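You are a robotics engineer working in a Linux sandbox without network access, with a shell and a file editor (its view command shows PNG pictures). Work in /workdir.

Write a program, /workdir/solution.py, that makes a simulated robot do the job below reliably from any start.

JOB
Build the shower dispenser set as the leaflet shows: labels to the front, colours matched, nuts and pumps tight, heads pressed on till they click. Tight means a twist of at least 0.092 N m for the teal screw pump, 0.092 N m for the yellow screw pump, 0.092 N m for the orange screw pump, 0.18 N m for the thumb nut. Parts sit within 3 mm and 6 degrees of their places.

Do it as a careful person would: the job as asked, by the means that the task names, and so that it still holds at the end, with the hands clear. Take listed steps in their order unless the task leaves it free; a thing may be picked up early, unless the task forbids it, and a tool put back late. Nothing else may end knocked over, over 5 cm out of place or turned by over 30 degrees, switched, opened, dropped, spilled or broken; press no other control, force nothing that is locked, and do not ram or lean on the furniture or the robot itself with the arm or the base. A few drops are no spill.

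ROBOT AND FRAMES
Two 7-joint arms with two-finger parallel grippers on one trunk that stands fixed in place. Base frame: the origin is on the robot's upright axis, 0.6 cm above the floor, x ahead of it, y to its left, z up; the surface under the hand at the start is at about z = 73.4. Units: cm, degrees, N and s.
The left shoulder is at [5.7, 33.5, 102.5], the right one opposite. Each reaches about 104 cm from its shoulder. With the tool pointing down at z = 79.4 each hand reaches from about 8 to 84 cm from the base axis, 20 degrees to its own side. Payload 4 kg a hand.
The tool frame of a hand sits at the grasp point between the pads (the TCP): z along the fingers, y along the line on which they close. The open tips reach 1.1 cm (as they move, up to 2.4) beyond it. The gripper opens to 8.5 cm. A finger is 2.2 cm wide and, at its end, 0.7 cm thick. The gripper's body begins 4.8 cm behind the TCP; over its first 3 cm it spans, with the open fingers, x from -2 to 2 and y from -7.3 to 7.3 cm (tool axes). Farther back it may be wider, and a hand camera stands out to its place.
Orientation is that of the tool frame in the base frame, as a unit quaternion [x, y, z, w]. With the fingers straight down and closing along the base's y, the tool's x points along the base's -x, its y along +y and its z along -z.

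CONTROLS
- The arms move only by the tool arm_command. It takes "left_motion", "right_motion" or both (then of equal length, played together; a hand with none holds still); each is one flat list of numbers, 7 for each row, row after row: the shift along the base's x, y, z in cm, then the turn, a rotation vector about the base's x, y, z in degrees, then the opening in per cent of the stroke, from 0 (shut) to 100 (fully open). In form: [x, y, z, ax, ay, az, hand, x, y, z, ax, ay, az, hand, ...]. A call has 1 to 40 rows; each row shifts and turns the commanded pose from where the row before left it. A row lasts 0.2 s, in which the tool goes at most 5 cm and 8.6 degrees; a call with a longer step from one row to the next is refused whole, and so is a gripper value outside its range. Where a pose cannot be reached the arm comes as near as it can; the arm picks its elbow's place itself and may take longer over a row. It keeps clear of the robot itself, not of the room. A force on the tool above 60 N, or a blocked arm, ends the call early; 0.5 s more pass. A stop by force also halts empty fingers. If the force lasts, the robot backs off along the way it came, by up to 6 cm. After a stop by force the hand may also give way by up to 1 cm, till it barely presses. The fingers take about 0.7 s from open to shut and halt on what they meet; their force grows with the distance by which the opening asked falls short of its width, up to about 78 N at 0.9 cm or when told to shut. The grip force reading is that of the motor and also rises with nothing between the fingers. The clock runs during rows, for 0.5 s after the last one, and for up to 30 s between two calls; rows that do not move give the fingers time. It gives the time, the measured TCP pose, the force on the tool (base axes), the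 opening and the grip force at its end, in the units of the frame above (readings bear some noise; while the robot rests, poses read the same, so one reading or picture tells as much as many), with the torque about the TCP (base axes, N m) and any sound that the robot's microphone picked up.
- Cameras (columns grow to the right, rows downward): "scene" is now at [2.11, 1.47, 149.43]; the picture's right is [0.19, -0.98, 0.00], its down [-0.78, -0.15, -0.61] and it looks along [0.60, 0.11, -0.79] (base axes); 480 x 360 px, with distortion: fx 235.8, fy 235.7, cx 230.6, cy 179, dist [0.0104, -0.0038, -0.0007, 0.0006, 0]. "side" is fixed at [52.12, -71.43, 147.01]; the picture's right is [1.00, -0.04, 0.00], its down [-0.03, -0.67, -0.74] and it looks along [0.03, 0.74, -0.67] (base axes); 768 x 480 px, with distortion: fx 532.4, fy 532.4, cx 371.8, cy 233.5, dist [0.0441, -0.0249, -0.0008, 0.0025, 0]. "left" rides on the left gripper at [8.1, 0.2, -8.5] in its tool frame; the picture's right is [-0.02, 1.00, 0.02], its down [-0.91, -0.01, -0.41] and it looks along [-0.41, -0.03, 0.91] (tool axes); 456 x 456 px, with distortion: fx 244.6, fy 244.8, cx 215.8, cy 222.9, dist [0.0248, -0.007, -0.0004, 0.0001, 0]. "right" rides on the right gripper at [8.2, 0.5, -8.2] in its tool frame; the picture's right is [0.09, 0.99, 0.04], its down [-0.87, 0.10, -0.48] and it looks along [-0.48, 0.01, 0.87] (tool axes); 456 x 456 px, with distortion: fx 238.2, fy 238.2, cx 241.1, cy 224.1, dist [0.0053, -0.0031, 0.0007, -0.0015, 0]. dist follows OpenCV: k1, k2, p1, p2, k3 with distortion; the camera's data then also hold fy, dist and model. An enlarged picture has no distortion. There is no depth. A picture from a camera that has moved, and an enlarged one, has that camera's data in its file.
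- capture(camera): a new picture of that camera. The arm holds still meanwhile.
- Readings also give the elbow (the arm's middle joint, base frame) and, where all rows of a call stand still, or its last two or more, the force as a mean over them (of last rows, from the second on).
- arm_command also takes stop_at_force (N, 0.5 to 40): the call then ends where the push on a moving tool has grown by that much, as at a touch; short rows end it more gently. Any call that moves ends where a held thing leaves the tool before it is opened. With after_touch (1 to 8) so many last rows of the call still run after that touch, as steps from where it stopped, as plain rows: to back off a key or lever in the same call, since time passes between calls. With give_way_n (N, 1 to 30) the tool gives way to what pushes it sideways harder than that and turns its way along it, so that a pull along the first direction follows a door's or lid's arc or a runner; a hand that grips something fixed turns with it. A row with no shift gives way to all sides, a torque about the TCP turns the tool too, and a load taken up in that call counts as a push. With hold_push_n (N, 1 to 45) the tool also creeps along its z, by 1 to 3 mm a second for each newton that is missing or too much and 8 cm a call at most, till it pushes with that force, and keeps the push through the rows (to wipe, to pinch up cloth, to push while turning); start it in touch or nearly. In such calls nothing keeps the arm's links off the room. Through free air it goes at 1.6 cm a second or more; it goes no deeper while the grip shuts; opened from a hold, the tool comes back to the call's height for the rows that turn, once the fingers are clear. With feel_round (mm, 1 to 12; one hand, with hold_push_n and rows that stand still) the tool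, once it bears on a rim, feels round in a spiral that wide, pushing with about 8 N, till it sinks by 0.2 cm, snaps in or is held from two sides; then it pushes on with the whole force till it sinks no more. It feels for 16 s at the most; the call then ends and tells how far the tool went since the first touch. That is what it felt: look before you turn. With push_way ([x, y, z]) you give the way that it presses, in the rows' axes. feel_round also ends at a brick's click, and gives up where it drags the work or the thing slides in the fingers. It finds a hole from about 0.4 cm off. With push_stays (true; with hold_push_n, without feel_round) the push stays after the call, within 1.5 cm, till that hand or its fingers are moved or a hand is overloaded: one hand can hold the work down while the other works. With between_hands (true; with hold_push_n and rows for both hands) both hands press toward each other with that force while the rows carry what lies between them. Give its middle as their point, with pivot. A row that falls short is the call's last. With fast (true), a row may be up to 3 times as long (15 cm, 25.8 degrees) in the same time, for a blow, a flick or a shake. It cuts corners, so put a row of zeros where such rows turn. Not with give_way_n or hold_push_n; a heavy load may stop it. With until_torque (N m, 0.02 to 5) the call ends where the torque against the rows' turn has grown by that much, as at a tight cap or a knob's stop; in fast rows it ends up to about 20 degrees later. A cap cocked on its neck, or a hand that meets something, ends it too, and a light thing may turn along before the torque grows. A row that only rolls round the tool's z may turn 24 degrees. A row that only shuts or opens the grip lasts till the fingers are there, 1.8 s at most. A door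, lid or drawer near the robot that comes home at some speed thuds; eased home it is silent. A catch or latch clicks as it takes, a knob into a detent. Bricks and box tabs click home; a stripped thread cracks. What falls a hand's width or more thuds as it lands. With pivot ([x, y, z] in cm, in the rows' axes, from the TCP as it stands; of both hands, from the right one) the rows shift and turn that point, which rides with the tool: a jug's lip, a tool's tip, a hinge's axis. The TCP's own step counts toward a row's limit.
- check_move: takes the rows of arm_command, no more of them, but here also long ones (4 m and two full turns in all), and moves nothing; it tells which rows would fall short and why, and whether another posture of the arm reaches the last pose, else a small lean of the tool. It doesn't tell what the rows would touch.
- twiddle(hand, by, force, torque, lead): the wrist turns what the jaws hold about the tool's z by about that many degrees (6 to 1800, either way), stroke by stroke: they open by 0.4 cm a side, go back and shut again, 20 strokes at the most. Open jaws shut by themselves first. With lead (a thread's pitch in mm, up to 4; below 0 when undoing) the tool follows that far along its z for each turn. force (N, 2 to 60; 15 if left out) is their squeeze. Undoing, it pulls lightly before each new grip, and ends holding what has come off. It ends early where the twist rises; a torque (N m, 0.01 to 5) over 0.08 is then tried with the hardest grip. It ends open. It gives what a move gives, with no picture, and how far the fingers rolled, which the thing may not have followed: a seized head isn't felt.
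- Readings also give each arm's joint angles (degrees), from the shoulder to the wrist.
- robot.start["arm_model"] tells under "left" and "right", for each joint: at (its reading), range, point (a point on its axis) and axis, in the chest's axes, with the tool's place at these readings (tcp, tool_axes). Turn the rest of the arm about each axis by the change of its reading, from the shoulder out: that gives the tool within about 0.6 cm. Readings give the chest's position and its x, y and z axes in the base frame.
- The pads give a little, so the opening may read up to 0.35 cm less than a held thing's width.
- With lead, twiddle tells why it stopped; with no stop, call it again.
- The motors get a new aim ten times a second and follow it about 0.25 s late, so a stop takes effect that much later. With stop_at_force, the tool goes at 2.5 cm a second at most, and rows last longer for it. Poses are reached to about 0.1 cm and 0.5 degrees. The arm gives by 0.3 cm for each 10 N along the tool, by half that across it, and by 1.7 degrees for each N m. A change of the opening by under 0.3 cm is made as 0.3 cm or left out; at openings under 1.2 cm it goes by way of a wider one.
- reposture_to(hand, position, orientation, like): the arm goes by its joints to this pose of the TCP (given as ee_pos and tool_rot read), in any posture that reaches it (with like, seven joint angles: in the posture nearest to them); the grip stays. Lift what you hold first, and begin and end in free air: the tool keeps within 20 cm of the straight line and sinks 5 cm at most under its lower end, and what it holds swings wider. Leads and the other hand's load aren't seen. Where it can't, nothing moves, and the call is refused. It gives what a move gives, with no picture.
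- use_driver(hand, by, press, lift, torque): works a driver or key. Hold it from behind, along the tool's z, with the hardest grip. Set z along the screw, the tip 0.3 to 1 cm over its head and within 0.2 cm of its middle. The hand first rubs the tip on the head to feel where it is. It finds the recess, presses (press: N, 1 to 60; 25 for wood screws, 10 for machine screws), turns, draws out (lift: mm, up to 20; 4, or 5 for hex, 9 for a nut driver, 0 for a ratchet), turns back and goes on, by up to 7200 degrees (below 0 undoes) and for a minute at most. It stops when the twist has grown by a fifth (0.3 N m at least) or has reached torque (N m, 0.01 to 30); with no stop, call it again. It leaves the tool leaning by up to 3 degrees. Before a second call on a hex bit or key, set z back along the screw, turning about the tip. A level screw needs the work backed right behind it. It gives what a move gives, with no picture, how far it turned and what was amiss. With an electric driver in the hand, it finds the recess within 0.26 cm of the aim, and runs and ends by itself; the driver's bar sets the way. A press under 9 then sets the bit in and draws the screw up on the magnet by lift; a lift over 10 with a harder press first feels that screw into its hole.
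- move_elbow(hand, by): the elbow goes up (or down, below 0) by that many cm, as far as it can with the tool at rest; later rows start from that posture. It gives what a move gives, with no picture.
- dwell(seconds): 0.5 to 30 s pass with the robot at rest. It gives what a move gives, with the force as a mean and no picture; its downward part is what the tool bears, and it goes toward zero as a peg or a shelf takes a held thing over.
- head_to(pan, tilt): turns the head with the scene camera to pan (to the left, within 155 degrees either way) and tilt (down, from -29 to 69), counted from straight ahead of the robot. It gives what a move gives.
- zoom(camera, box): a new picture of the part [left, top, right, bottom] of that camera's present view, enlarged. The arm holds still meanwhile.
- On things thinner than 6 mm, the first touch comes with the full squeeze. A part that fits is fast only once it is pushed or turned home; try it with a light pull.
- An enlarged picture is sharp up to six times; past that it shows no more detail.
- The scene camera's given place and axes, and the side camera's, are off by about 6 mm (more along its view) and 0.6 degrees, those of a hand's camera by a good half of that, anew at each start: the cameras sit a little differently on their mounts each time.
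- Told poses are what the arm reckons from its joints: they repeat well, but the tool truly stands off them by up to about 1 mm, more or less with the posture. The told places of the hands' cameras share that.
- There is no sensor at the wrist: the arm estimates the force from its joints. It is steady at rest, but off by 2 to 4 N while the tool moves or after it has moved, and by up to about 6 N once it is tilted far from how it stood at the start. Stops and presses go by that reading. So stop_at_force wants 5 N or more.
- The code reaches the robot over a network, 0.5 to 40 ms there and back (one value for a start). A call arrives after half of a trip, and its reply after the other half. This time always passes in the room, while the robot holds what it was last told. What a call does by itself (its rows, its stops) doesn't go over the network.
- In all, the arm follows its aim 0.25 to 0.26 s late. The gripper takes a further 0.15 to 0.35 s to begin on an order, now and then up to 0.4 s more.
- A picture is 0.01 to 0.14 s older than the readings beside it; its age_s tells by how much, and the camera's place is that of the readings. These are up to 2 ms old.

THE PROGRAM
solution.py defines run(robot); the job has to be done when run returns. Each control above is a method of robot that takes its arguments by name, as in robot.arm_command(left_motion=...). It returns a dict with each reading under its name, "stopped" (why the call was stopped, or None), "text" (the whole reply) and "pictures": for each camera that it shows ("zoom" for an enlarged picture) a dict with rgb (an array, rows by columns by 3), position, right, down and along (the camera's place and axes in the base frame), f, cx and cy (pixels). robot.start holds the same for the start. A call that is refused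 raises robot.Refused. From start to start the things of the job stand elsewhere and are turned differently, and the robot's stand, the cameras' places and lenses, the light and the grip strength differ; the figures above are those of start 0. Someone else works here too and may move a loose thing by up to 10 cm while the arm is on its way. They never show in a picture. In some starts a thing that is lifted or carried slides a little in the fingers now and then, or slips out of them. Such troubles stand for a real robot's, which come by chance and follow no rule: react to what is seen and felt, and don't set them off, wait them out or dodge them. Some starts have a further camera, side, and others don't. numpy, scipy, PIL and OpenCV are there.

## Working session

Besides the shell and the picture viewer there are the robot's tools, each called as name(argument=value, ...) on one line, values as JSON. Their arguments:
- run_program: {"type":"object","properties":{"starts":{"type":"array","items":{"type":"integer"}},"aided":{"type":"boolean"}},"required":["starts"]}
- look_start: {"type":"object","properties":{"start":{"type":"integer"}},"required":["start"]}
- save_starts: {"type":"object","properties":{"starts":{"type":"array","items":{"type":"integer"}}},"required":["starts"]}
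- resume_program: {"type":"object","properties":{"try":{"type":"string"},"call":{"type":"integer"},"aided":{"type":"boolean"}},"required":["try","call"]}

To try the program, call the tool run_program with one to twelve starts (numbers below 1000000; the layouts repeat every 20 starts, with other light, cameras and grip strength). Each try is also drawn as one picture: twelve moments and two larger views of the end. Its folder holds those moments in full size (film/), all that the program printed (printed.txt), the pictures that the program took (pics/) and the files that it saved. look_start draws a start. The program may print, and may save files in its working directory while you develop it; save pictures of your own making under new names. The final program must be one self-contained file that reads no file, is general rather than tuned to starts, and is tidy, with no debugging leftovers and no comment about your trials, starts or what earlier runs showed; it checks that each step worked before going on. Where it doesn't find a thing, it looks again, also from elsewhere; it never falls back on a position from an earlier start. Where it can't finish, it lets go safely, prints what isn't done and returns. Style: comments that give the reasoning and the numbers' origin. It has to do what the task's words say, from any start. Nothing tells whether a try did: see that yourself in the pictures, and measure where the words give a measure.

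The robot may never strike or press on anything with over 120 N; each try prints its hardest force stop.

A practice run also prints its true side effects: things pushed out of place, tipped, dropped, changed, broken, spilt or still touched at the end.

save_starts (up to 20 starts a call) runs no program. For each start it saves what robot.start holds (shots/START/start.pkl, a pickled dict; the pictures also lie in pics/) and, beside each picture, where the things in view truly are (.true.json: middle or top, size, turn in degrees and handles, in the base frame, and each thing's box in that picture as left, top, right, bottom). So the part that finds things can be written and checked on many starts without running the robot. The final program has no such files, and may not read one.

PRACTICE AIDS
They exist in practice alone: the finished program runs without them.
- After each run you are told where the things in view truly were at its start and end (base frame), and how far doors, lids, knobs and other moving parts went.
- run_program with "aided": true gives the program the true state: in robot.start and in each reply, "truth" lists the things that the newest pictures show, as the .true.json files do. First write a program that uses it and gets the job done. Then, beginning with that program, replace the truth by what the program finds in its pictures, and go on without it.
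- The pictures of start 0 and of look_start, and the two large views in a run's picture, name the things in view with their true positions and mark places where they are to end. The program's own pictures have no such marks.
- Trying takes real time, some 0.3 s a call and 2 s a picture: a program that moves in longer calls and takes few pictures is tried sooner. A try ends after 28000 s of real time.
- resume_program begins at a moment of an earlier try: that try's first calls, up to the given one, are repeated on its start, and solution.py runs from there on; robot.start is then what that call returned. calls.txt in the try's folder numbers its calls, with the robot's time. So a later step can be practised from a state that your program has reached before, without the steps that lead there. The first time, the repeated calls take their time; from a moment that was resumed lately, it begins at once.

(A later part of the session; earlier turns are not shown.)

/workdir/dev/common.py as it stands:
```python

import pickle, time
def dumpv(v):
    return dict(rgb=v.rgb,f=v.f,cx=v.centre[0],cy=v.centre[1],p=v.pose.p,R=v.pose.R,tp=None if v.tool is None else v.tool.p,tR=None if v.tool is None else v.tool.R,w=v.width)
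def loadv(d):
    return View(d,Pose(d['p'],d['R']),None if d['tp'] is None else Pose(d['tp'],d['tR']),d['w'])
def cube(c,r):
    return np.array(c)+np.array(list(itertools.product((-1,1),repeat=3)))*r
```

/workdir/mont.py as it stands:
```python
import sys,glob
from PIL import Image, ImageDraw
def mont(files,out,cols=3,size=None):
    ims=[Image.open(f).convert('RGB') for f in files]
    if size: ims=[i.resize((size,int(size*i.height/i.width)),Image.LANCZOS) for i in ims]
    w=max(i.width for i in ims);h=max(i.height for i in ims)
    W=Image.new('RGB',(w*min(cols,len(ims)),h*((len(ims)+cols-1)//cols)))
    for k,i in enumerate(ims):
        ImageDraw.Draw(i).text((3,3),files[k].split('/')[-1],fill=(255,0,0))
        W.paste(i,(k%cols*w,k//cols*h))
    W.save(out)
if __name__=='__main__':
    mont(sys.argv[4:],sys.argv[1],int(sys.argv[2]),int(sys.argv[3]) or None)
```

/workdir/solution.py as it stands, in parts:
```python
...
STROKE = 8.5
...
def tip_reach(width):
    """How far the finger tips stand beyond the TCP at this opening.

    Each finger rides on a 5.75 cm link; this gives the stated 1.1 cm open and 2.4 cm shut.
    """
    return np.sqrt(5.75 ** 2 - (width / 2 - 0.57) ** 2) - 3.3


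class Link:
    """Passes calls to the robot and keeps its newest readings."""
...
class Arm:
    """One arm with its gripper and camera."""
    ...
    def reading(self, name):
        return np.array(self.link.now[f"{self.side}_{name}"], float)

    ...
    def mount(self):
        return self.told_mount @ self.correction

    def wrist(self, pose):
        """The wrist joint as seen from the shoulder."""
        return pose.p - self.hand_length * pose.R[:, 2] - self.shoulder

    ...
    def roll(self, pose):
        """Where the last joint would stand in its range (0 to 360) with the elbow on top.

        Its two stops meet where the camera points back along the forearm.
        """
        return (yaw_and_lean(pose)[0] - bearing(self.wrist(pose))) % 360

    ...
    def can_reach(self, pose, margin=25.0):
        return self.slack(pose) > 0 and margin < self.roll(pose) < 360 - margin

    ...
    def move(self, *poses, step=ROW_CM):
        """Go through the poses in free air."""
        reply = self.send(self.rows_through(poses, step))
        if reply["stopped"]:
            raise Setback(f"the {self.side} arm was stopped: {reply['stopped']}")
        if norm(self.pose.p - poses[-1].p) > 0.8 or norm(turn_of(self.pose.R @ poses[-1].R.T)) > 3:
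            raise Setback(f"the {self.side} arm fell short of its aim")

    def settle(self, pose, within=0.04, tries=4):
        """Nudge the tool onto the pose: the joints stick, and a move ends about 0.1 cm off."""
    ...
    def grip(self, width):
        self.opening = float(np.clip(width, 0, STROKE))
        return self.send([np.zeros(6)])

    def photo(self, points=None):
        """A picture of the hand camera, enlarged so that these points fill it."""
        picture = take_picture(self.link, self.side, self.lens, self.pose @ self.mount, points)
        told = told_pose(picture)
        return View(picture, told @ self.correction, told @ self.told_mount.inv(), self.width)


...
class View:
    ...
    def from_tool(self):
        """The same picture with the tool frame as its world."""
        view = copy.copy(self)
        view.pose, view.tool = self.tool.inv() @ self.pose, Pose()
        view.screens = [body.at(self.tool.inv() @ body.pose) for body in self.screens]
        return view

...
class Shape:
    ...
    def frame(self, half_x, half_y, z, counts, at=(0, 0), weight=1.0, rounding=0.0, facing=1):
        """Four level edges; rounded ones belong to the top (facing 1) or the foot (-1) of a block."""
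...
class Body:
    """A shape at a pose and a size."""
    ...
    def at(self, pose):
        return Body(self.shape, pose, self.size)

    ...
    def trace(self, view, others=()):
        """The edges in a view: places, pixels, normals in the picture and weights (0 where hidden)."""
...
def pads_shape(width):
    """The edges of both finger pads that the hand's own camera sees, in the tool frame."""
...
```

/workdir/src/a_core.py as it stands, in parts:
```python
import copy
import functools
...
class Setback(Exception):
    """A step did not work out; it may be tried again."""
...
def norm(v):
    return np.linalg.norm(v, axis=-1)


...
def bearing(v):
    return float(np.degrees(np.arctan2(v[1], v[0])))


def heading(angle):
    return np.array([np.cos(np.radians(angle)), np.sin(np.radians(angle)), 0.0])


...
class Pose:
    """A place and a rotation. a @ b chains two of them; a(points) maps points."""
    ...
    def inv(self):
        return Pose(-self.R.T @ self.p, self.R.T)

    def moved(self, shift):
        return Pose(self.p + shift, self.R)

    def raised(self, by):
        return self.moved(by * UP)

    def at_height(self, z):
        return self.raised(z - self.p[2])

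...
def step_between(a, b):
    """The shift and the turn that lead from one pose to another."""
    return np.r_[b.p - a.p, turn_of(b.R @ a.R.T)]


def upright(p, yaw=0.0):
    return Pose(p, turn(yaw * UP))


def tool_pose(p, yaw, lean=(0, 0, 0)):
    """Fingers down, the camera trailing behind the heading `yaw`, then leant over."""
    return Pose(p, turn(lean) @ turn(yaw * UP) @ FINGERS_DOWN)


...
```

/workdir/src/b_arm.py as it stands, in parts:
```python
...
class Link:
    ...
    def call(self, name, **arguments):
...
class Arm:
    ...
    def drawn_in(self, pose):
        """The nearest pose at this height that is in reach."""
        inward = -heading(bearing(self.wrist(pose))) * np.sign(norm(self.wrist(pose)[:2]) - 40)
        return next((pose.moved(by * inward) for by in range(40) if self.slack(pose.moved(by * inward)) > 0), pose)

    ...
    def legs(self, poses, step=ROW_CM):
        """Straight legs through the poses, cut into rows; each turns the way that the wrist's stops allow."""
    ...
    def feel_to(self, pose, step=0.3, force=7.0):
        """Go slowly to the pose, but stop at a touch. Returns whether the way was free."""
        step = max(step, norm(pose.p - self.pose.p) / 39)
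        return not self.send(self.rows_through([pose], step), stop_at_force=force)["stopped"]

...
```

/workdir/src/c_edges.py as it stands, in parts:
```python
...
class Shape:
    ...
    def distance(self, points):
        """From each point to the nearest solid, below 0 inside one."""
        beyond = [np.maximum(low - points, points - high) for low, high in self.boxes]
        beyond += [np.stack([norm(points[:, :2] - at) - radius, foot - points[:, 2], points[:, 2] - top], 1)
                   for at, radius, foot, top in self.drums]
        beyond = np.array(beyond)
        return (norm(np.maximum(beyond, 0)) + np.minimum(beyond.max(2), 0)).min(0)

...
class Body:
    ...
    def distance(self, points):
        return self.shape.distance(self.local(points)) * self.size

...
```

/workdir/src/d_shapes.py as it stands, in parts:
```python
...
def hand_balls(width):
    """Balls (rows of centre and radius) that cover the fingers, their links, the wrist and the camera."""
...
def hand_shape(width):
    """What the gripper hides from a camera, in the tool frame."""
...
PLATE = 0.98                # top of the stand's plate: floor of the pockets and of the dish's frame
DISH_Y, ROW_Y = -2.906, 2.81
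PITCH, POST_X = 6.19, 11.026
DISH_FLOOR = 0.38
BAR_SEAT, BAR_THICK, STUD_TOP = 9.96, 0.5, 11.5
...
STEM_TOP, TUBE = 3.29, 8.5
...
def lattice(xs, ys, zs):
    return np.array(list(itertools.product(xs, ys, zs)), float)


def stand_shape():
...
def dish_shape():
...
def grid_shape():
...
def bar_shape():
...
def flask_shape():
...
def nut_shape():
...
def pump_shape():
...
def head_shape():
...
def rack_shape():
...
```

```bash
cd /workdir && cat > src/f_plan.py <<'E'


# ---------------------------------------------------------------- the parts and the bench

@dataclasses.dataclass(eq=False)
class Kind:
    """How a kind of part is taken and put in; lengths are in its own frame."""
    shape: Shape
    period: float       # degrees after which it looks the same again; 0 if it is round
    holds: list         # ways to grip it: (point between the pads, tool yaws, width, height of the finger tips)
    entry: float        # how far it travels down after it first meets its seat
    lift: float = 2.0   # how far it has to go straight up when it is taken
    drop: float = 0.0   # how far above its seat it is let go


ENDWISE, ANY_WAY = (0, 180), range(0, 360, 15)
# No finger fits between the dish and the pockets, so the dish is held by its front wall.
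DISH = Kind(dish_shape(), 180, [((0, y, 0.95), ENDWISE, 0.29, 0.52) for y in (-1.985, 1.985)], 0.4)
# The grid ends nearly flush in the dish, whose walls guide it over the last few millimetres.
GRID = Kind(grid_shape(), 180, [((0, 0, 1.05), ENDWISE, 3.44, 0.72)], 1.0, drop=0.5)
FLASK = Kind(flask_shape(), 360, [((0, 0, 7.3), (0, 90, 180, 270), 4.4, 6.0), ((0, 0, 10.0), ANY_WAY, 2.33, 9.15)], 2.6)
# The bar is held where the finger tips can pass between two flasks.
BAR = Kind(bar_shape(), 180, [((x, 0, 0.25), ENDWISE, 3.84, -0.25) for x in (-PITCH / 2, PITCH / 2)], 1.9)
NUT = Kind(nut_shape(), 0, [((0, 0, 0.7), ANY_WAY, 2.38, 0.2)], 1.05)
PUMP = Kind(pump_shape(), 0, [((0, 0, 0.9), ANY_WAY, 2.86, 0.25)], TUBE + 1.3, lift=TUBE + 1.0)
HEAD = Kind(head_shape(), 360, [((0, 0, 1.0), (0, 180, 20, -20, 160, 200), 2.1, 0.25)], 1.3)

FINGER_ROOM = 2.0       # cm by which the fingers are opened wider than what they are to take
HEADROOM = 17.5         # cm over the table: the finished set, the tallest loose thing, is about 15 cm high


@dataclasses.dataclass(eq=False)
class Part:
    name: str
    kind: Kind
    paint: str
    body: Body = None
    fitted: bool = False    # it sits in the stand and moves with it


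@dataclasses.dataclass
class Grasp:
    arm: Arm
    tool: Pose
    width: float
    cost: float = 0.0
    goal: Pose = None


def pinch_pose(point, yaw, lean, depth, width):
    """The tool pose that has the point between the pads and the lowest finger corner `depth` under it.

    The tool leans about its closing line; a pad's corners have a radius of 0.5 cm, 0.6 cm off its middle.
    """
    axes = tool_pose(point, yaw, -lean * heading(yaw + 90))
    sine, cosine = abs(np.sin(np.radians(lean))), np.cos(np.radians(lean))
    return axes.moved(((depth - 0.6 * sine - 0.5 * (1 - cosine)) / cosine - tip_reach(width)) * axes.R[:, 2])


def grasps_of(kind, body, leans):
    """All ways to grip the body: (rank of the hold, lean, tool pose in the body's frame, width)."""
    for (point, yaws, width, tips), lean in itertools.product(kind.holds, leans):
        for yaw in yaws:
            tool = pinch_pose(body.size * np.array(point), yaw, lean, body.size * (point[2] - tips), body.size * width)
            yield float(width != kind.holds[0][2]), lean, tool, body.size * width


def strain(arm, poses):
    """A cost that grows as these poses come near the arm's limits; infinite beyond them."""
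    if not all(arm.can_reach(pose) for pose in poses):
        return np.inf
    return max(0, 3 - min(map(arm.slack, poses))) / 6 + max(0, abs(arm.roll(poses[0]) - 180) - 110) / 40


class Bench:
    """Where everything is believed to be, and what that leaves free for the arms."""

    def __init__(self, arms, parts):
        self.arms, self.parts = arms, parts
        self.table = None       # its height
        self.stand = None
        self.others = {}        # the rack, the leaflet and whatever else is in the way

    def bodies(self, but=()):
        known = [self.stand, *self.others.values(), *(part.body for part in self.parts)]
        return [body for body in known if body is not None and body not in but]

    def move_stand(self, stand):
        for part in self.parts:
            if part.fitted:
                part.body = part.body.at(stand.pose @ self.stand.pose.inv() @ part.body.pose)
        self.stand = stand

    def clearance(self, tools, width, load=None, but=()):
        """For each tool pose, the least gap (5 cm at most) of the hand and its load to the things around."""
        balls = hand_balls(round(width, 1))
        if load is not None:
            edges = load.shape.samples[::8]
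            balls = np.vstack([balls, np.column_stack([load(edges[:, :3]), abs(edges[:, 9])])])
        centres = np.array([tool(balls[:, :3]) for tool in tools])
        radii = np.broadcast_to(balls[:, 3], centres.shape[:2])
        # Only the finger tips and the load may come near the table.
        gaps = np.where(radii > 0.8, centres[..., 2] - radii - self.table, 5.0)
        for body in self.bodies(but):
            corners = body.corners
            near = np.maximum(corners.min(0) - centres, centres - corners.max(0)).max(2) < radii + 5
            if near.any():
                gaps[near] = np.minimum(gaps[near], body.distance(centres[near]) - radii[near])
        return np.minimum(gaps.min(1), 5.0)

    def cruising(self, arm, pose, extra=0.0):
        """The pose raised till the fingers and their load pass over every loose thing."""
        hang = 2.6 if arm.load is None else max(2.6, pose.p[2] - pose(arm.load.corners)[:, 2].min())
        return arm.drawn_in(pose.at_height(max(pose.p[2], self.table + HEADROOM + hang + extra)))

    def route(self, arm, end):
        """Poses that take the arm up, across and down to the end pose, with as much room as can be had."""
        start, best = arm.pose, (-np.inf, None)
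        for extra, detour in sorted(itertools.product((0, 5, 10, 16), (0, -10, 10, -20)), key=lambda o: o[0] + abs(o[1])):
            first, last = self.cruising(arm, start, extra), self.cruising(arm, end, extra)
            way = [first, last, end]
            if detour:
                across = list(arm.legs(way))[1]
                middle = across[len(across) // 2]
                way.insert(1, middle.moved(detour * heading(bearing(arm.wrist(middle)))))
            way = [b for a, b in zip([start] + way, way) if norm(step_between(a, b)) > 0.01] or [end]
            path = [pose for leg in arm.legs(way, 2.5) for pose in leg]
            gaps = self.clearance(path, arm.width, arm.load)
            places = np.array([pose.p for pose in path])
            wanted = np.minimum(2.5, np.minimum(gaps[0] + norm(places - start.p) / 8, gaps[-1] + norm(places - end.p) / 8))
            room = min((gaps - wanted).min(), min(map(arm.slack, path)))
            if room > -0.6:
                return way
            if gaps.min() > min(0.5, gaps[0] - 0.1, gaps[-1] - 0.1):
                best = max(best, (room, way), key=lambda option: option[0])
        if best[1] is None:
            raise Setback(f"the {arm.side} arm has no free way")
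        return best[1]

    def cramping(self, tool, width, lift, but):
        """A cost for lack of room round a grasp and on the way up from it; infinite if there is none."""
        gap = self.clearance([tool, tool.raised(lift / 2), tool.raised(lift)], width, but=but).min()
        return np.inf if gap < 0.02 else max(0, 1.5 - gap)

    def plan(self, part, goals, entry, arms=None, leans=(0, 7, -7, 14, -14, 21, -21, 28, -28, 36, -36, 44, -44)):
        """The easiest grasp with which one arm can take the part and bring it to one of the goals, or None."""
        kind, body, options = part.kind, part.body, []
        for arm in arms or self.arms:
            for rank, lean, hold, width in grasps_of(kind, body, leans):
                tool = body.pose @ hold
                cost = 1.5 * rank + bool(lean) + abs(lean) / 10 + strain(arm, [tool, tool.raised(kind.lift + 1)])
                for goal in goals if cost < np.inf else ():
                    there = goal @ hold
                    options.append(Grasp(arm, tool, width, cost + strain(arm, [there, there.raised(entry + 1.5)]), goal))
        best = Grasp(None, None, 0, np.inf)
        for option in sorted(options, key=lambda option: option.cost):
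            if option.cost >= best.cost - 0.1:
                break
            there = (option.goal @ body.pose.inv() @ option.tool).raised(kind.drop)
            option.cost += self.cramping(there, option.width + 0.3, entry + 1, [body])
            if option.cost < best.cost:
                option.cost += 2 * self.cramping(option.tool, option.width + FINGER_ROOM, 8, [body])
                best = min(best, option, key=lambda option: option.cost)
        return best if best.arm else None
E
sed -i 's/^import copy$/import copy\nimport dataclasses/' src/a_core.py
cat > src/g_job.py <<'E'


# ---------------------------------------------------------------- the job

COLOURS = ("teal", "yellow", "orange")


class Job:
    def __init__(self, robot):
        self.link = Link(robot)
        self.arms = [Arm(self.link, side) for side in ("left", "right")]
        parts = [Part("drip dish", DISH, "white"), Part("bamboo grid", GRID, "wood"), Part("lock bar", BAR, "grey"),
                 Part("first thumb nut", NUT, "brass"), Part("second thumb nut", NUT, "brass")]
        parts += [Part(f"{colour} {name}", kind, colour)
                  for name, kind in (("flask", FLASK), ("pump", PUMP), ("head", HEAD)) for colour in COLOURS]
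        self.parts = {part.name: part for part in parts}
        self.bench = Bench(self.arms, parts)

    def park(self, arm):
        if norm(arm.pose.p - arm.rest.p) > 2:
            arm.move(*self.bench.route(arm, arm.rest))

    def travel(self, arm, pose):
        for other in self.arms:
            if other is not arm:
                self.park(other)
        arm.move(*self.bench.route(arm, pose))

    def calibrate(self, arm):
        width = arm.width
        views = [arm.photo(arm.pose(lattice((-1.7, 1.7), side * (width / 2 + np.array([-0.7, 1.3])),
                                            tip_reach(width) + np.array([-4.3, 0.5])))).from_tool() for side in (-1, 1)]
        pads, share = align(Body(pads_shape(width), Pose()), views, [0.8] * 6 + [0])
        if share < 0.65:
            raise Setback(f"the {arm.side} camera does not see its fingers")
        arm.correction = arm.correction @ views[0].pose.inv() @ pads.pose.inv() @ views[0].pose

    def screened(self, view, body, arm=None):
        view = copy.copy(view)
        view.screens = self.bench.bodies([body])
        if view.tool is not None:
            view.screens.append(Body(hand_shape(view.width), view.tool))
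            if arm is not None and arm.load is not None and body is not arm.load:
                view.screens.append(arm.load.at(view.tool @ arm.load.pose))
        return view

    def viewpoints(self, point, offset):
        """Clear tool poses with the camera `offset` cm to the side of the point: (arm, pose, bearing of the camera)."""
        for arm, yaw in itertools.product(self.arms, range(0, 360, 20)):
            pose = tool_pose(point + (arm.mount.p[0] - offset) * heading(yaw), yaw).at_height(self.bench.table + HEADROOM + 2.6)
            if arm.can_reach(pose) and self.bench.clearance([pose], arm.width)[0] > 3:
                yield arm, pose, yaw + 180

    def measure_stand(self):
        bench = self.bench
        stand = bench.stand
        options = [o for offset in (18, 10, 2) for o in self.viewpoints(stand.pose.p, offset)]
        arm = max(self.arms, key=lambda arm: sum(o[0] is arm for o in options))
        options = [o for o in options if o[0] is arm]
        eyes = np.array([pose(arm.mount.p) for _, pose, _ in options])
        chosen = [np.argmin(norm(eyes - stand([0, -20, 30])))]
        for _ in range(2):
            chosen.append(np.argmax(np.min([norm(eyes - eyes[k]) for k in chosen], 0)))
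        views = []
        for k in sorted(chosen, key=lambda k: abs(arm.roll(options[k][1]) - arm.roll_now)):
            self.travel(arm, options[k][1])
            for side in (-1, 1):
                half = np.vstack([lattice((0, 14 * side), (-7, 7), [0]), [[13 * side, ROW_Y, STUD_TOP + 1]]])
                views.append(self.screened(arm.photo(stand(half)), stand))
        stand, share = align(stand, views, [1.5, 1.5, 1.2, 0, 0, 4, 0.06])
        stand, share = align(stand, views, [.2, .2, .2, 0, 0, 1, 0.01])
        bench.stand, bench.table = stand, stand.pose.p[2]
        return views

    def look(self, arm, part, doubt, degrees):
        body = part.body
        region = np.vstack([body.corners + doubt * heading(angle) for angle in range(0, 360, 90)])
        if part.kind is PUMP:
            region[:, 2] = np.maximum(region[:, 2], body.pose.p[2])
        view = self.screened(arm.photo(region), body)
        return view, align(body, [view], [doubt, doubt, 0.05, 0, 0, degrees * bool(part.kind.period), 0])

    def pick(self, part, goals, entry):
        bench = self.bench
        grasp = bench.plan(part, goals, entry)
        if grasp is None:
            raise Setback("no plan")
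        arm = grasp.arm
        hold = part.body.pose.inv() @ grasp.tool
        arm.opening = STROKE
        self.travel(arm, bench.cruising(arm, grasp.tool))
        high, (part.body, share) = self.look(arm, part, 2.0, 10)
        tool = part.body.pose @ hold
        over = part.body.corners[:, 2].max() + 2.6 - tool.p[2]
        arm.move(arm.drawn_in(tool.raised(over + 0.5)))
        low, (part.body, share) = self.look(arm, part, 0.5, 3)
        tool = part.body.pose @ hold
        arm.grip(grasp.width + FINGER_ROOM)
        arm.settle(arm.drawn_in(tool.raised(over)), 0.06)
        if not arm.feel_to(tool, 0.5):
            raise Setback("touched")
        arm.settle(tool, 0.06)
        arm.grip(0)
        if abs(arm.width - grasp.width + 0.15) > 0.35:
            raise Setback(f"missed {arm.width}")
        arm.load, part.body = part.body.at(arm.pose.inv() @ part.body.pose), None
        arm.feel_to(arm.pose.raised(part.kind.lift), 0.5, 15)
        return grasp

    def see_load(self, arm, kind):
        load = arm.load
        view = self.screened(arm.photo(arm.pose(np.vstack([load.corners + d for d in 0.4 * np.vstack([np.eye(3), -np.eye(3)])]))), load)
        arm.load, share = align(load, [view.from_tool()], [0.2, 0.2, 0.05, 1, 2, 2 * bool(kind.period), 0], [0, 0, 1.5])

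    def see_stand(self, arm, point):
        stand = self.bench.stand
        view = self.screened(arm.photo(), stand, arm)
        stand, share = align(stand, [view], [0.4, 0.4, 0.05, 0, 0, 1.5, 0])
        self.bench.move_stand(stand)

    def seat_pose(self, seat):
        stand = self.bench.stand
        return Pose(stand(seat.p), stand.pose.R @ seat.R)

    def bring(self, part, place):
        """Fetch the part and hold it just over its seat."""
        kind, bench = part.kind, self.bench
        seats = [upright(place, yaw) for yaw in range(0, 360, kind.period or 30)]
        grasp = self.pick(part, [self.seat_pose(seat) for seat in seats], kind.entry)
        arm = grasp.arm
        seat = upright(place, grasp.goal.yaw - bench.stand.pose.yaw)
        aim = lambda: self.seat_pose(seat) @ arm.load.pose.inv()
        self.travel(arm, aim().raised(kind.entry + 1.5))
        self.see_load(arm, kind)
        self.see_stand(arm, place)
        arm.move(aim().raised(kind.entry + 0.4), step=1)
        arm.settle(aim().raised(kind.entry + 0.4))
        return arm, aim()

    def let_go(self, arm, part, by=0.5):
        part.body, arm.load = arm.load.at(arm.pose @ arm.load.pose), None
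        part.fitted = True
        arm.grip(max(arm.width + by + 0.2, 1.3))
        arm.feel_to(arm.pose.at_height(part.body.corners[:, 2].max() + 4.5), 0.5, 15)

    def lay_in(self, part, place):
        arm, aim = self.bring(part, place)
        free = arm.feel_to(aim.raised(part.kind.drop + 0.03), 0.15, 6)
        print(part.name, free, step_between(aim, arm.pose), arm.reading("contact_force"))
        self.let_go(arm, part, 0.3 if part.kind is GRID else 0.8)
E
cat > dev/aid.py <<'E'

import sys
NAMES={'drip dish':'drip dish','bamboo drip grid':'bamboo grid','lock bar':'lock bar','shampoo refill flask':'teal flask','conditioner refill flask':'yellow flask','shower gel refill flask':'orange flask'}
for c in COLOURS: NAMES[c+' screw pump']=c+' pump'; NAMES[c+' pump head']=c+' head'
def tpose(t):
    p=upright([*t['centre'][:2],t['foot_top_z'][0]],t['yaw'])
    if 'head' in t['name']: p=p@Pose([0,(t['size'][1]-t['size'][0])/2,0])
    if 'screw' in t['name']: p=p.raised(t['size'][2]*(1-3.29/11.8))
    return p
def seed(job,truth):
    st=[t for t in truth if 'stand' in t['name']][0]; size=st['size'][0]/25.14
    job.bench.stand=Body(stand_shape(),tpose(st),size); job.bench.table=st['foot_top_z'][0]
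    nuts=['first thumb nut','second thumb nut']; seen=[]
    for t in truth:
        if t['name']=='thumb nut' and t['centre'] not in seen and nuts: n=nuts.pop(0); seen.append(t['centre'])
        elif t['name'] in NAMES: n=NAMES[t['name']]
        else: continue
        job.parts[n].body=Body(job.parts[n].kind.shape,tpose(t),size)
    P=np.array([job.parts[c+' pump'].body.pose.p for c in COLOURS])
    job.bench.others['rack']=Body(rack_shape(),upright([*P.mean(0)[:2],job.bench.table],bearing(P[1]-P[0])),size)
E
cat > dev/log.py <<'E'

np.set_printoptions(precision=2,suppress=True,linewidth=200)
_align=align; _N=[0]; _CALLS=[0]
def _draw(v,b):
    k=2 if v.rgb.shape[1]<700 else 1
    im=cv2.resize((255*(v.rgb/255.)**0.75).astype(np.uint8),None,fx=k,fy=k,interpolation=cv2.INTER_CUBIC)
    _,pix,_,w=b.trace(v,v.screens)
    for p in pix[w>0]: cv2.circle(im,tuple(int(x) for x in np.round(((p+.5)*k-.5)*16)),20,(255,0,0),-1,cv2.LINE_AA,4)
    return im
def align(body,views,doubt,pivot=None,paint=None):
    import sys
    t=time.process_time(); b,q=_align(body,views,doubt,pivot,paint)
    who=sys._getframe(1).f_code.co_name
    if views[0].tool is None: return b,q
    _N[0]+=1
    print('   fit%03d %s q=%.2f'%(_N[0],who,q),'d',step_between(body.pose,b.pose),'at',b.pose.p,'yaw %.1f size %.3f %.1fs'%(b.pose.yaw,b.size,time.process_time()-t))
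    cv2.imwrite('fit%03d.jpg'%_N[0],np.hstack([_draw(v,b) for v in views])[...,::-1])
    return b,q
_call=Link.call
VERBOSE=[False]
def _logged(self,name,**a):
    r=_call(self,name,**a); _CALLS[0]+=1
    if name not in('zoom','capture'):
        odd=[l for l in r['text'].split('\n') if not l.startswith(('t:','left_','right_','chest','head pan','left joints allow','right joints allow'))]
        side=a.get('hand') or ('left' if 'left_motion' in a else 'right')
        if odd or VERBOSE[0]: print('   #%d t=%.0f %s'%(_CALLS[0],r.get('t',0),name),{k:v for k,v in a.items() if 'motion' not in k},side[0],r.get(side+'_ee_pos'),'F',r.get(side+'_contact_force'),'M',r.get(side+'_moment'),'w',r.get(side+'_grip_width'),r.get(side+'_gripper_force'),' | '.join(odd))
    return r
Link.call=_logged
def save(job,tag):
    b=job.bench; f=lambda x:None if x is None else (x.pose.p,x.pose.R,x.size)
    pickle.dump(dict(table=b.table,stand=f(b.stand),others={k:f(v) for k,v in b.others.items()},parts={p.name:(f(p.body),p.fitted) for p in b.parts},
      arms=[(a.correction.p,a.correction.R,a.told_mount.p,a.told_mount.R,a.opening,f(a.load)) for a in job.arms],now={k:v for k,v in job.link.robot.start.items()},calls=_CALLS[0]),open(f'state_{tag}.pkl','wb'))
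    print('== saved',tag,'call',_CALLS[0],'t',job.link.now['t'])
def restore(robot,path):
    d=pickle.load(open(path,'rb')); now=dict(robot.start)
    robot.start.update(d['now']); job=Job(robot); job.link.now.update({k:v for k,v in now.items() if k!='pictures'})
    g=lambda sh,x:None if x is None else Body(sh,Pose(x[0],x[1]),x[2])
    b=job.bench; b.table=d['table']; b.stand=g(stand_shape(),d['stand']); b.others={k:g(globals()[k+'_shape'](),v) for k,v in d['others'].items()}
    for p in b.parts: p.body=g(p.kind.shape,d['parts'][p.name][0]); p.fitted=d['parts'][p.name][1]
    held=[p for p in b.parts if p.body is None]
    for a,x in zip(job.arms,d['arms']):
        a.correction=Pose(x[0],x[1]); a.told_mount=Pose(x[2],x[3]); a.opening=x[4]; a.load=None if x[5] is None else g(held[0].kind.shape,x[5])
    _CALLS[0]=d['calls']
    return job
E
cat > dev/x1.py <<'E'
def run(robot):
    t0=time.time()
    job=Job(robot); seed(job,robot.start['truth']); P=job.parts
    for a in job.arms:
        job.park(a); job.calibrate(a)
    job.measure_stand(); save(job,'stand')
    job.lay_in(P['drip dish'],(0,DISH_Y,PLATE)); save(job,'dish')
    job.lay_in(P['bamboo grid'],(0,DISH_Y,PLATE+DISH_FLOOR)); save(job,'grid')
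    for k,c in enumerate(COLOURS):
        job.lay_in(P[c+' flask'],((k-1)*PITCH,ROW_Y,PLATE)); save(job,c)
    job.lay_in(P['lock bar'],(0,ROW_Y,BAR_SEAT)); save(job,'bar')
    arm,aim=job.bring(P['first thumb nut'],(POST_X,ROW_Y,BAR_SEAT+BAR_THICK)); save(job,'nut')
    print(aim.p,time.time()-t0)
E
cat > mk <<'E'
#!/bin/sh
cd /workdir; if [ -z "$1" ]; then cat src/*.py > solution.py; else cat src/*.py dev/common.py dev/aid.py dev/log.py dev/$1.py > solution.py; fi; python -c "import solution"
E
chmod +x mk; ./mk x1
```

```text
(no output)
```

run_program(starts=[14], aided=true)

```text
start 14: the program ran to its end; ended at 204 s after 153 calls; force stops 0; side effects: disp nut is still touched; picture: runs/009_start14/film.png
truly, at the start (base frame, cm): dispenser stand middle [46.8, 5.0, 80.2], turned -99.0 degrees; shampoo refill flask middle [69.8, 32.5, 79.9], turned 161.0 degrees; conditioner refill flask middle [60.2, 24.6, 79.9], turned 87.0 degrees; shower gel refill flask middle [59.5, 0.8, 79.9], turned -45.0 degrees; lock bar middle [48.8, 32.8, 75.7], turned -73.0 degrees; drip dish middle [36.1, 20.6, 74.8], turned -94.0 degrees; bamboo drip grid middle [28.3, -5.2, 74.8], turned 66.0 degrees; thumb nut middle [27.6, -22.1, 74.7], turned -98.0 degrees; thumb nut middle [35.3, -21.2, 74.7], turned -124.0 degrees; teal screw pump middle [55.9, -33.1, 81.8], turned 4.0 degrees; yellow screw pump middle [55.1, -20.0, 81.8], turned -100.0 degrees; orange screw pump middle [55.5, -26.6, 81.8], turned -137.0 degrees; teal pump head middle [34.6, -27.1, 75.1], turned -141.0 degrees; yellow pump head middle [43.8, -20.9, 75.1], turned -84.0 degrees; orange pump head middle [44.4, -13.9, 75.1], turned -88.0 degrees; pump rack middle [55.5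, -26.6, 79.4], turned -87.0 degrees
truly, at the end (base frame, cm): dispenser stand middle [46.8, 5.0, 80.2], turned -99.0 degrees; shampoo refill flask middle [50.8, 11.0, 80.9], turned -99.0 degrees; conditioner refill flask middle [49.8, 4.5, 80.9], turned -99.0 degrees; shower gel refill flask middle [48.7, -1.9, 80.9], turned -99.0 degrees; lock bar middle [49.8, 4.6, 84.9], turned -99.0 degrees; drip dish middle [43.7, 5.5, 75.9], turned 81.0 degrees; bamboo drip grid middle [43.8, 5.4, 76.3], turned 81.0 degrees; thumb nut middle [47.9, -7.0, 87.3], turned 21.0 degrees; thumb nut middle [35.3, -21.2, 74.7], turned -124.0 degrees; teal screw pump middle [55.9, -33.1, 81.8], turned 4.0 degrees; yellow screw pump middle [55.1, -20.0, 81.8], turned -100.0 degrees; orange screw pump middle [55.5, -26.6, 81.8], turned -137.0 degrees; teal pump head middle [34.6, -27.1, 75.1], turned -141.0 degrees; yellow pump head middle [43.8, -20.9, 75.1], turned -84.0 degrees; orange pump head middle [44.4, -13.9, 75.1], turned -88.0 degrees; pump rack middle [55.5, -26.6, 79.4], turned -87.0 degrees
85.9] F [1.4, -0.1, -1.6] M [0.04, -0.17, 0.18] w 4.73 35.9 stopped in row 8 (left hand): the force on the tool changed by as much as was asked; the commanded pose now lies on the row's line, as far along as the tool got
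teal flask False [ 0.05  0.05  2.23  0.11 -0.35  0.17] [ 1.4 -0.1 -1.6]
== saved teal call 74 t 97.0
   fit017 look q=0.73 d [-0.04 -0.02  0.04  0.    0.    0.06] at [60.16 24.58 74.14] yaw 87.1 size 1.062 0.2s
   fit018 look q=0.70 d [-0.01 -0.04 -0.05  0.    0.    0.17] at [60.15 24.54 74.09] yaw 87.2 size 1.062 0.1s
   fit019 see_load q=0.68 d [ 0.06 -0.04 -0.02  0.06  0.34  0.25] at [ 0.1  -0.02  8.53] yaw 0.3 size 1.062 0.1s
   fit020 see_stand q=0.70 d [ 0.14 -0.05  0.02  0.    0.    0.82] at [46.75  4.95 74.09] yaw -98.9 size 1.061 0.1s
yellow flask True [ 0.04  0.01  0.04 -0.08  0.22  0.16] [ 0.  -0.2  1.2]
== saved yellow call 96 t 129.9
   fit021 look q=0.70 d [-0.07 -0.05 -0.02  0.    0.    0.06] at [59.43  0.75 74.08] yaw -44.9 size 1.062 0.2s
   fit022 look q=0.68 d [0.04 0.01 0.05 0.   0.   0.05] at [59.47  0.77 74.13] yaw -44.9 size 1.062 0.2s
   fit023 see_load q=0.68 d [ 0.09  0.02 -0.01 -0.04  0.4  -0.47] at [0.07 0.02 8.65] yaw -0.2 size 1.062 0.1s
   fit024 see_stand q=0.73 d [-0.09 -0.    0.01  0.    0.    0.44] at [46.66  4.95 74.1 ] yaw -98.4 size 1.061 0.2s
orange flask True [ 0.02 -0.02  0.05  0.22 -0.01 -0.02] [-1.2 -0.6  0.1]
== saved orange call 112 t 155.9
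   fit025 look q=0.87 d [-0.02  0.02 -0.14  0.    0.    0.35] at [48.78 32.82 75.36] yaw -72.7 size 1.062 0.2s
   fit026 look q=0.94 d [-0.02 -0.02 -0.    0.    0.   -0.05] at [48.77 32.81 75.36] yaw -72.7 size 1.062 0.1s
   fit027 see_load q=0.86 d [ 0.02 -0.03 -0.03 -0.45 -0.04 -0.19] at [-3.24  0.    1.89] yaw 0.2 size 1.062 0.1s
   fit028 see_stand q=0.86 d [ 0.04  0.02 -0.01  0.    0.   -0.21] at [46.7   4.97 74.1 ] yaw -98.6 size 1.061 0.1s
lock bar True [ 0.06  0.04  0.14  0.18  0.3  -0.15] [-0.1  0.8  2.7]
== saved bar call 136 t 183.7
   fit029 look q=0.65 d [-0.17  0.06  0.05  0.    0.    0.  ] at [ 27.43 -22.04  74.15] yaw -98.0 size 1.062 0.2s
   fit030 look q=0.79 d [ 0.03  0.   -0.01  0.    0.    0.  ] at [ 27.46 -22.04  74.14] yaw -98.0 size 1.062 0.2s
   fit031 see_load q=0.92 d [ 0.01  0.04  0.    0.06  0.04 -0.  ] at [0.01 0.   2.65] yaw -60.4 size 1.062 0.1s
   fit032 see_stand q=0.59 d [ 0.05 -0.   -0.02  0.    0.   -0.31] at [46.75  4.97 74.08] yaw -98.9 size 1.061 0.1s
== saved nut call 153 t 204.1
[47.87 -7.03 87.82] 184.06839513778687
```

```bash
cd /workdir && head -28 runs/009_start14/printed.txt | cut -c1-260; cd runs/009_start14; python ../../mont.py ../../pics/m.png 4 480 fit00[5-8].jpg fit01[1256].jpg fit02[078].jpg fit032.jpg
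```

```text
   fit001 calibrate q=0.93 d [ 0.17  0.09  0.04 -0.2   0.06  0.35] at [0.17 0.09 0.04] yaw 0.4 size 1.000 0.2s
   fit002 calibrate q=0.97 d [ 0.24  0.11  0.25  0.3  -0.08  0.11] at [0.24 0.11 0.25] yaw 0.1 size 1.000 0.2s
   fit003 measure_stand q=0.62 d [-0.06 -0.03 -0.05  0.    0.    0.04] at [46.74  4.97 74.05] yaw -99.0 size 1.061 1.1s
   fit004 measure_stand q=0.62 d [-0.  0.  0.  0.  0. -0.] at [46.74  4.97 74.05] yaw -99.0 size 1.061 0.5s
== saved stand call 15 t 20.1
   fit005 look q=0.76 d [ 0.   -0.   -0.01  0.    0.   -0.07] at [36.1  20.6  74.09] yaw -94.1 size 1.062 0.2s
   fit006 look q=0.79 d [ 0.01 -0.02  0.    0.    0.    0.02] at [36.11 20.57 74.09] yaw -94.1 size 1.062 0.1s
   fit007 see_load q=0.86 d [ 0.01 -0.01 -0.   -0.19  0.09 -0.35] at [ 0.1  -2.11  2.97] yaw -179.9 size 1.062 0.1s
   fit008 see_stand q=0.84 d [ 0.05  0.01 -0.02  0.    0.   -0.04] at [46.79  4.98 74.03] yaw -99.0 size 1.061 0.1s
drip dish True [-0.05  0.02  0.03 -0.15 -0.02 -0.15] [-1.7 -0.3  0.5]
== saved dish call 35 t 46.7
   fit009 look q=0.84 d [-0.07 -0.03 -0.07  0.    0.   -0.16] at [28.23 -5.23 74.03] yaw 65.8 size 1.062 0.2s
   fit010 look q=0.74 d [ 0.01  0.1  -0.02  0.    0.   -0.01] at [28.24 -5.14 74.01] yaw 65.8 size 1.062 0.1s
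   fit011 see_load q=0.70 d [ 0.08 -0.02 -0.03  0.43  1.44 -0.15] at [0.02 0.01 3.01] yaw 179.7 size 1.062 0.1s
   fit012 see_stand q=0.77 d [-0.01 -0.02 -0.02  0.    0.    0.09] at [46.78  4.97 74.01] yaw -98.9 size 1.061 0.1s
bamboo grid True [ 0.03 -0.03  0.47  0.17  0.16  0.06] [ 0.  -0.3  0.4]
== saved grid call 57 t 70.5
   fit013 look q=0.69 d [-0.05 -0.05 -0.01  0.    0.   -0.36] at [69.75 32.45 74.09] yaw 160.6 size 1.062 0.2s
   fit014 look q=0.68 d [-0.02 -0.06  0.04  0.    0.    0.56] at [69.72 32.4  74.12] yaw 161.2 size 1.062 0.1s
   fit015 see_load q=0.62 d [ 0.05 -0.02  0.01  0.01  0.52 -0.68] at [0.11 0.03 8.56] yaw 179.1 size 1.062 0.1s
   fit016 see_stand q=0.74 d [-0.16  0.04  0.06  0.    0.   -0.76] at [46.61  5.01 74.07] yaw -99.7 size 1.061 0.2s
   #72 t=92 arm_command {'stop_at_force': 6} l [50.71, 11.01, 85.9] F [1.4, -0.1, -1.6] M [0.04, -0.17, 0.18] w 4.73 35.9 stopped in row 8 (left hand): the force on the tool changed by as much as was asked; the commanded pose now lies on the row's line, as far
teal flask False [ 0.05  0.05  2.23  0.11 -0.35  0.17] [ 1.4 -0.1 -1.6]
== saved teal call 74 t 97.0
   fit017 look q=0.73 d [-0.04 -0.02  0.04  0.    0.    0.06] at [60.16 24.58 74.14] yaw 87.1 size 1.062 0.2s
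   fit018 look q=0.70 d [-0.01 -0.04 -0.05  0.    0.    0.17] at [60.15 24.54 74.09] yaw 87.2 size 1.062 0.1s
   fit019 see_load q=0.68 d [ 0.06 -0.04 -0.02  0.06  0.34  0.25] at [ 0.1  -0.02  8.53] yaw 0.3 size 1.062 0.1s
   fit020 see_stand q=0.70 d [ 0.14 -0.05  0.02  0.    0.    0.82] at [46.75  4.95 74.09] yaw -98.9 size 1.061 0.1s
```

View /workdir/pics/m.png

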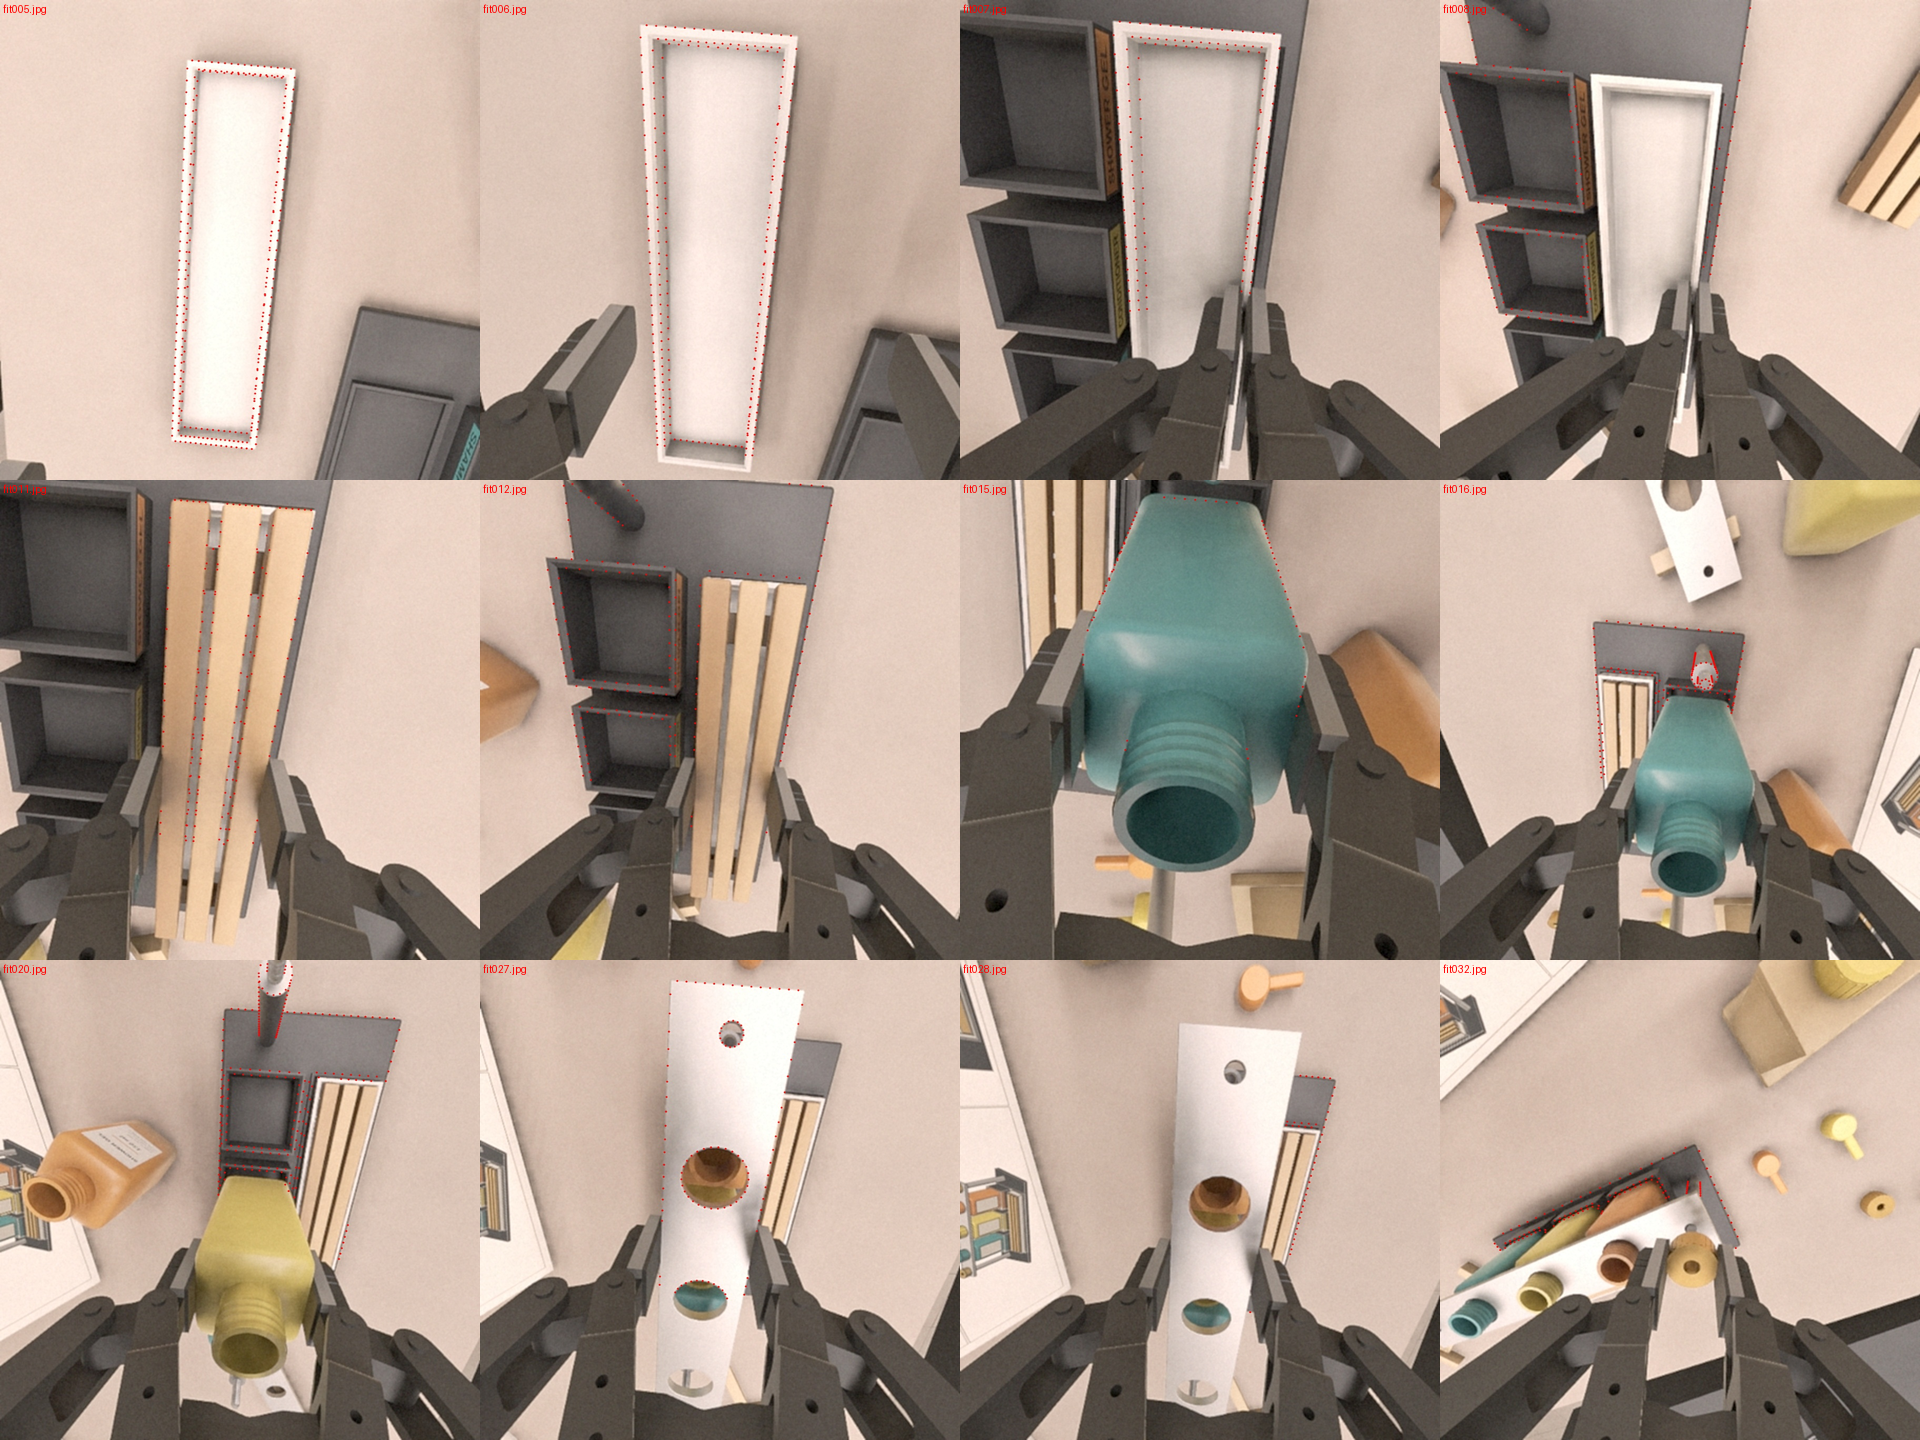

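```bash
cd /workdir && cat > dev/x2.py <<'E'
def show(job,arm,tag,pt,r=2.5):
    v=arm.photo(cube(pt,r)); cv2.imwrite(tag+'.jpg',v.rgb[...,::-1])
    for t in job.link.now.get('truth',[]):
        if norm(np.array(t['centre'][:2])-pt[:2])<1.6 or 'stand' in t['name']: print('      ',tag,t['name'],t['centre'],t['yaw'],t['tilt'],t['foot_top_z'])
def run(robot):
    job=restore(robot,'/workdir/runs/009_start14/state_nut.pkl'); VERBOSE[0]=True
    arm=[a for a in job.arms if a.load][0]; st=job.bench.stand
    pt=st([POST_X,ROW_Y,11])
    print(st([POST_X,ROW_Y,BAR_SEAT+BAR_THICK]),(arm.pose@arm.load.pose).p)
    show(job,arm,'a0',pt)
    arm.feel_to(arm.pose.raised(-1.4),0.05,5)
    show(job,arm,'a1',pt)
    for k in range(6):
        r=job.link.call('twiddle',hand=arm.side,by=360,force=15,lead=1.0,torque=0.22)
        show(job,arm,'b%d'%k,pt)
E
./mk x2
```

```text
(no output)
```

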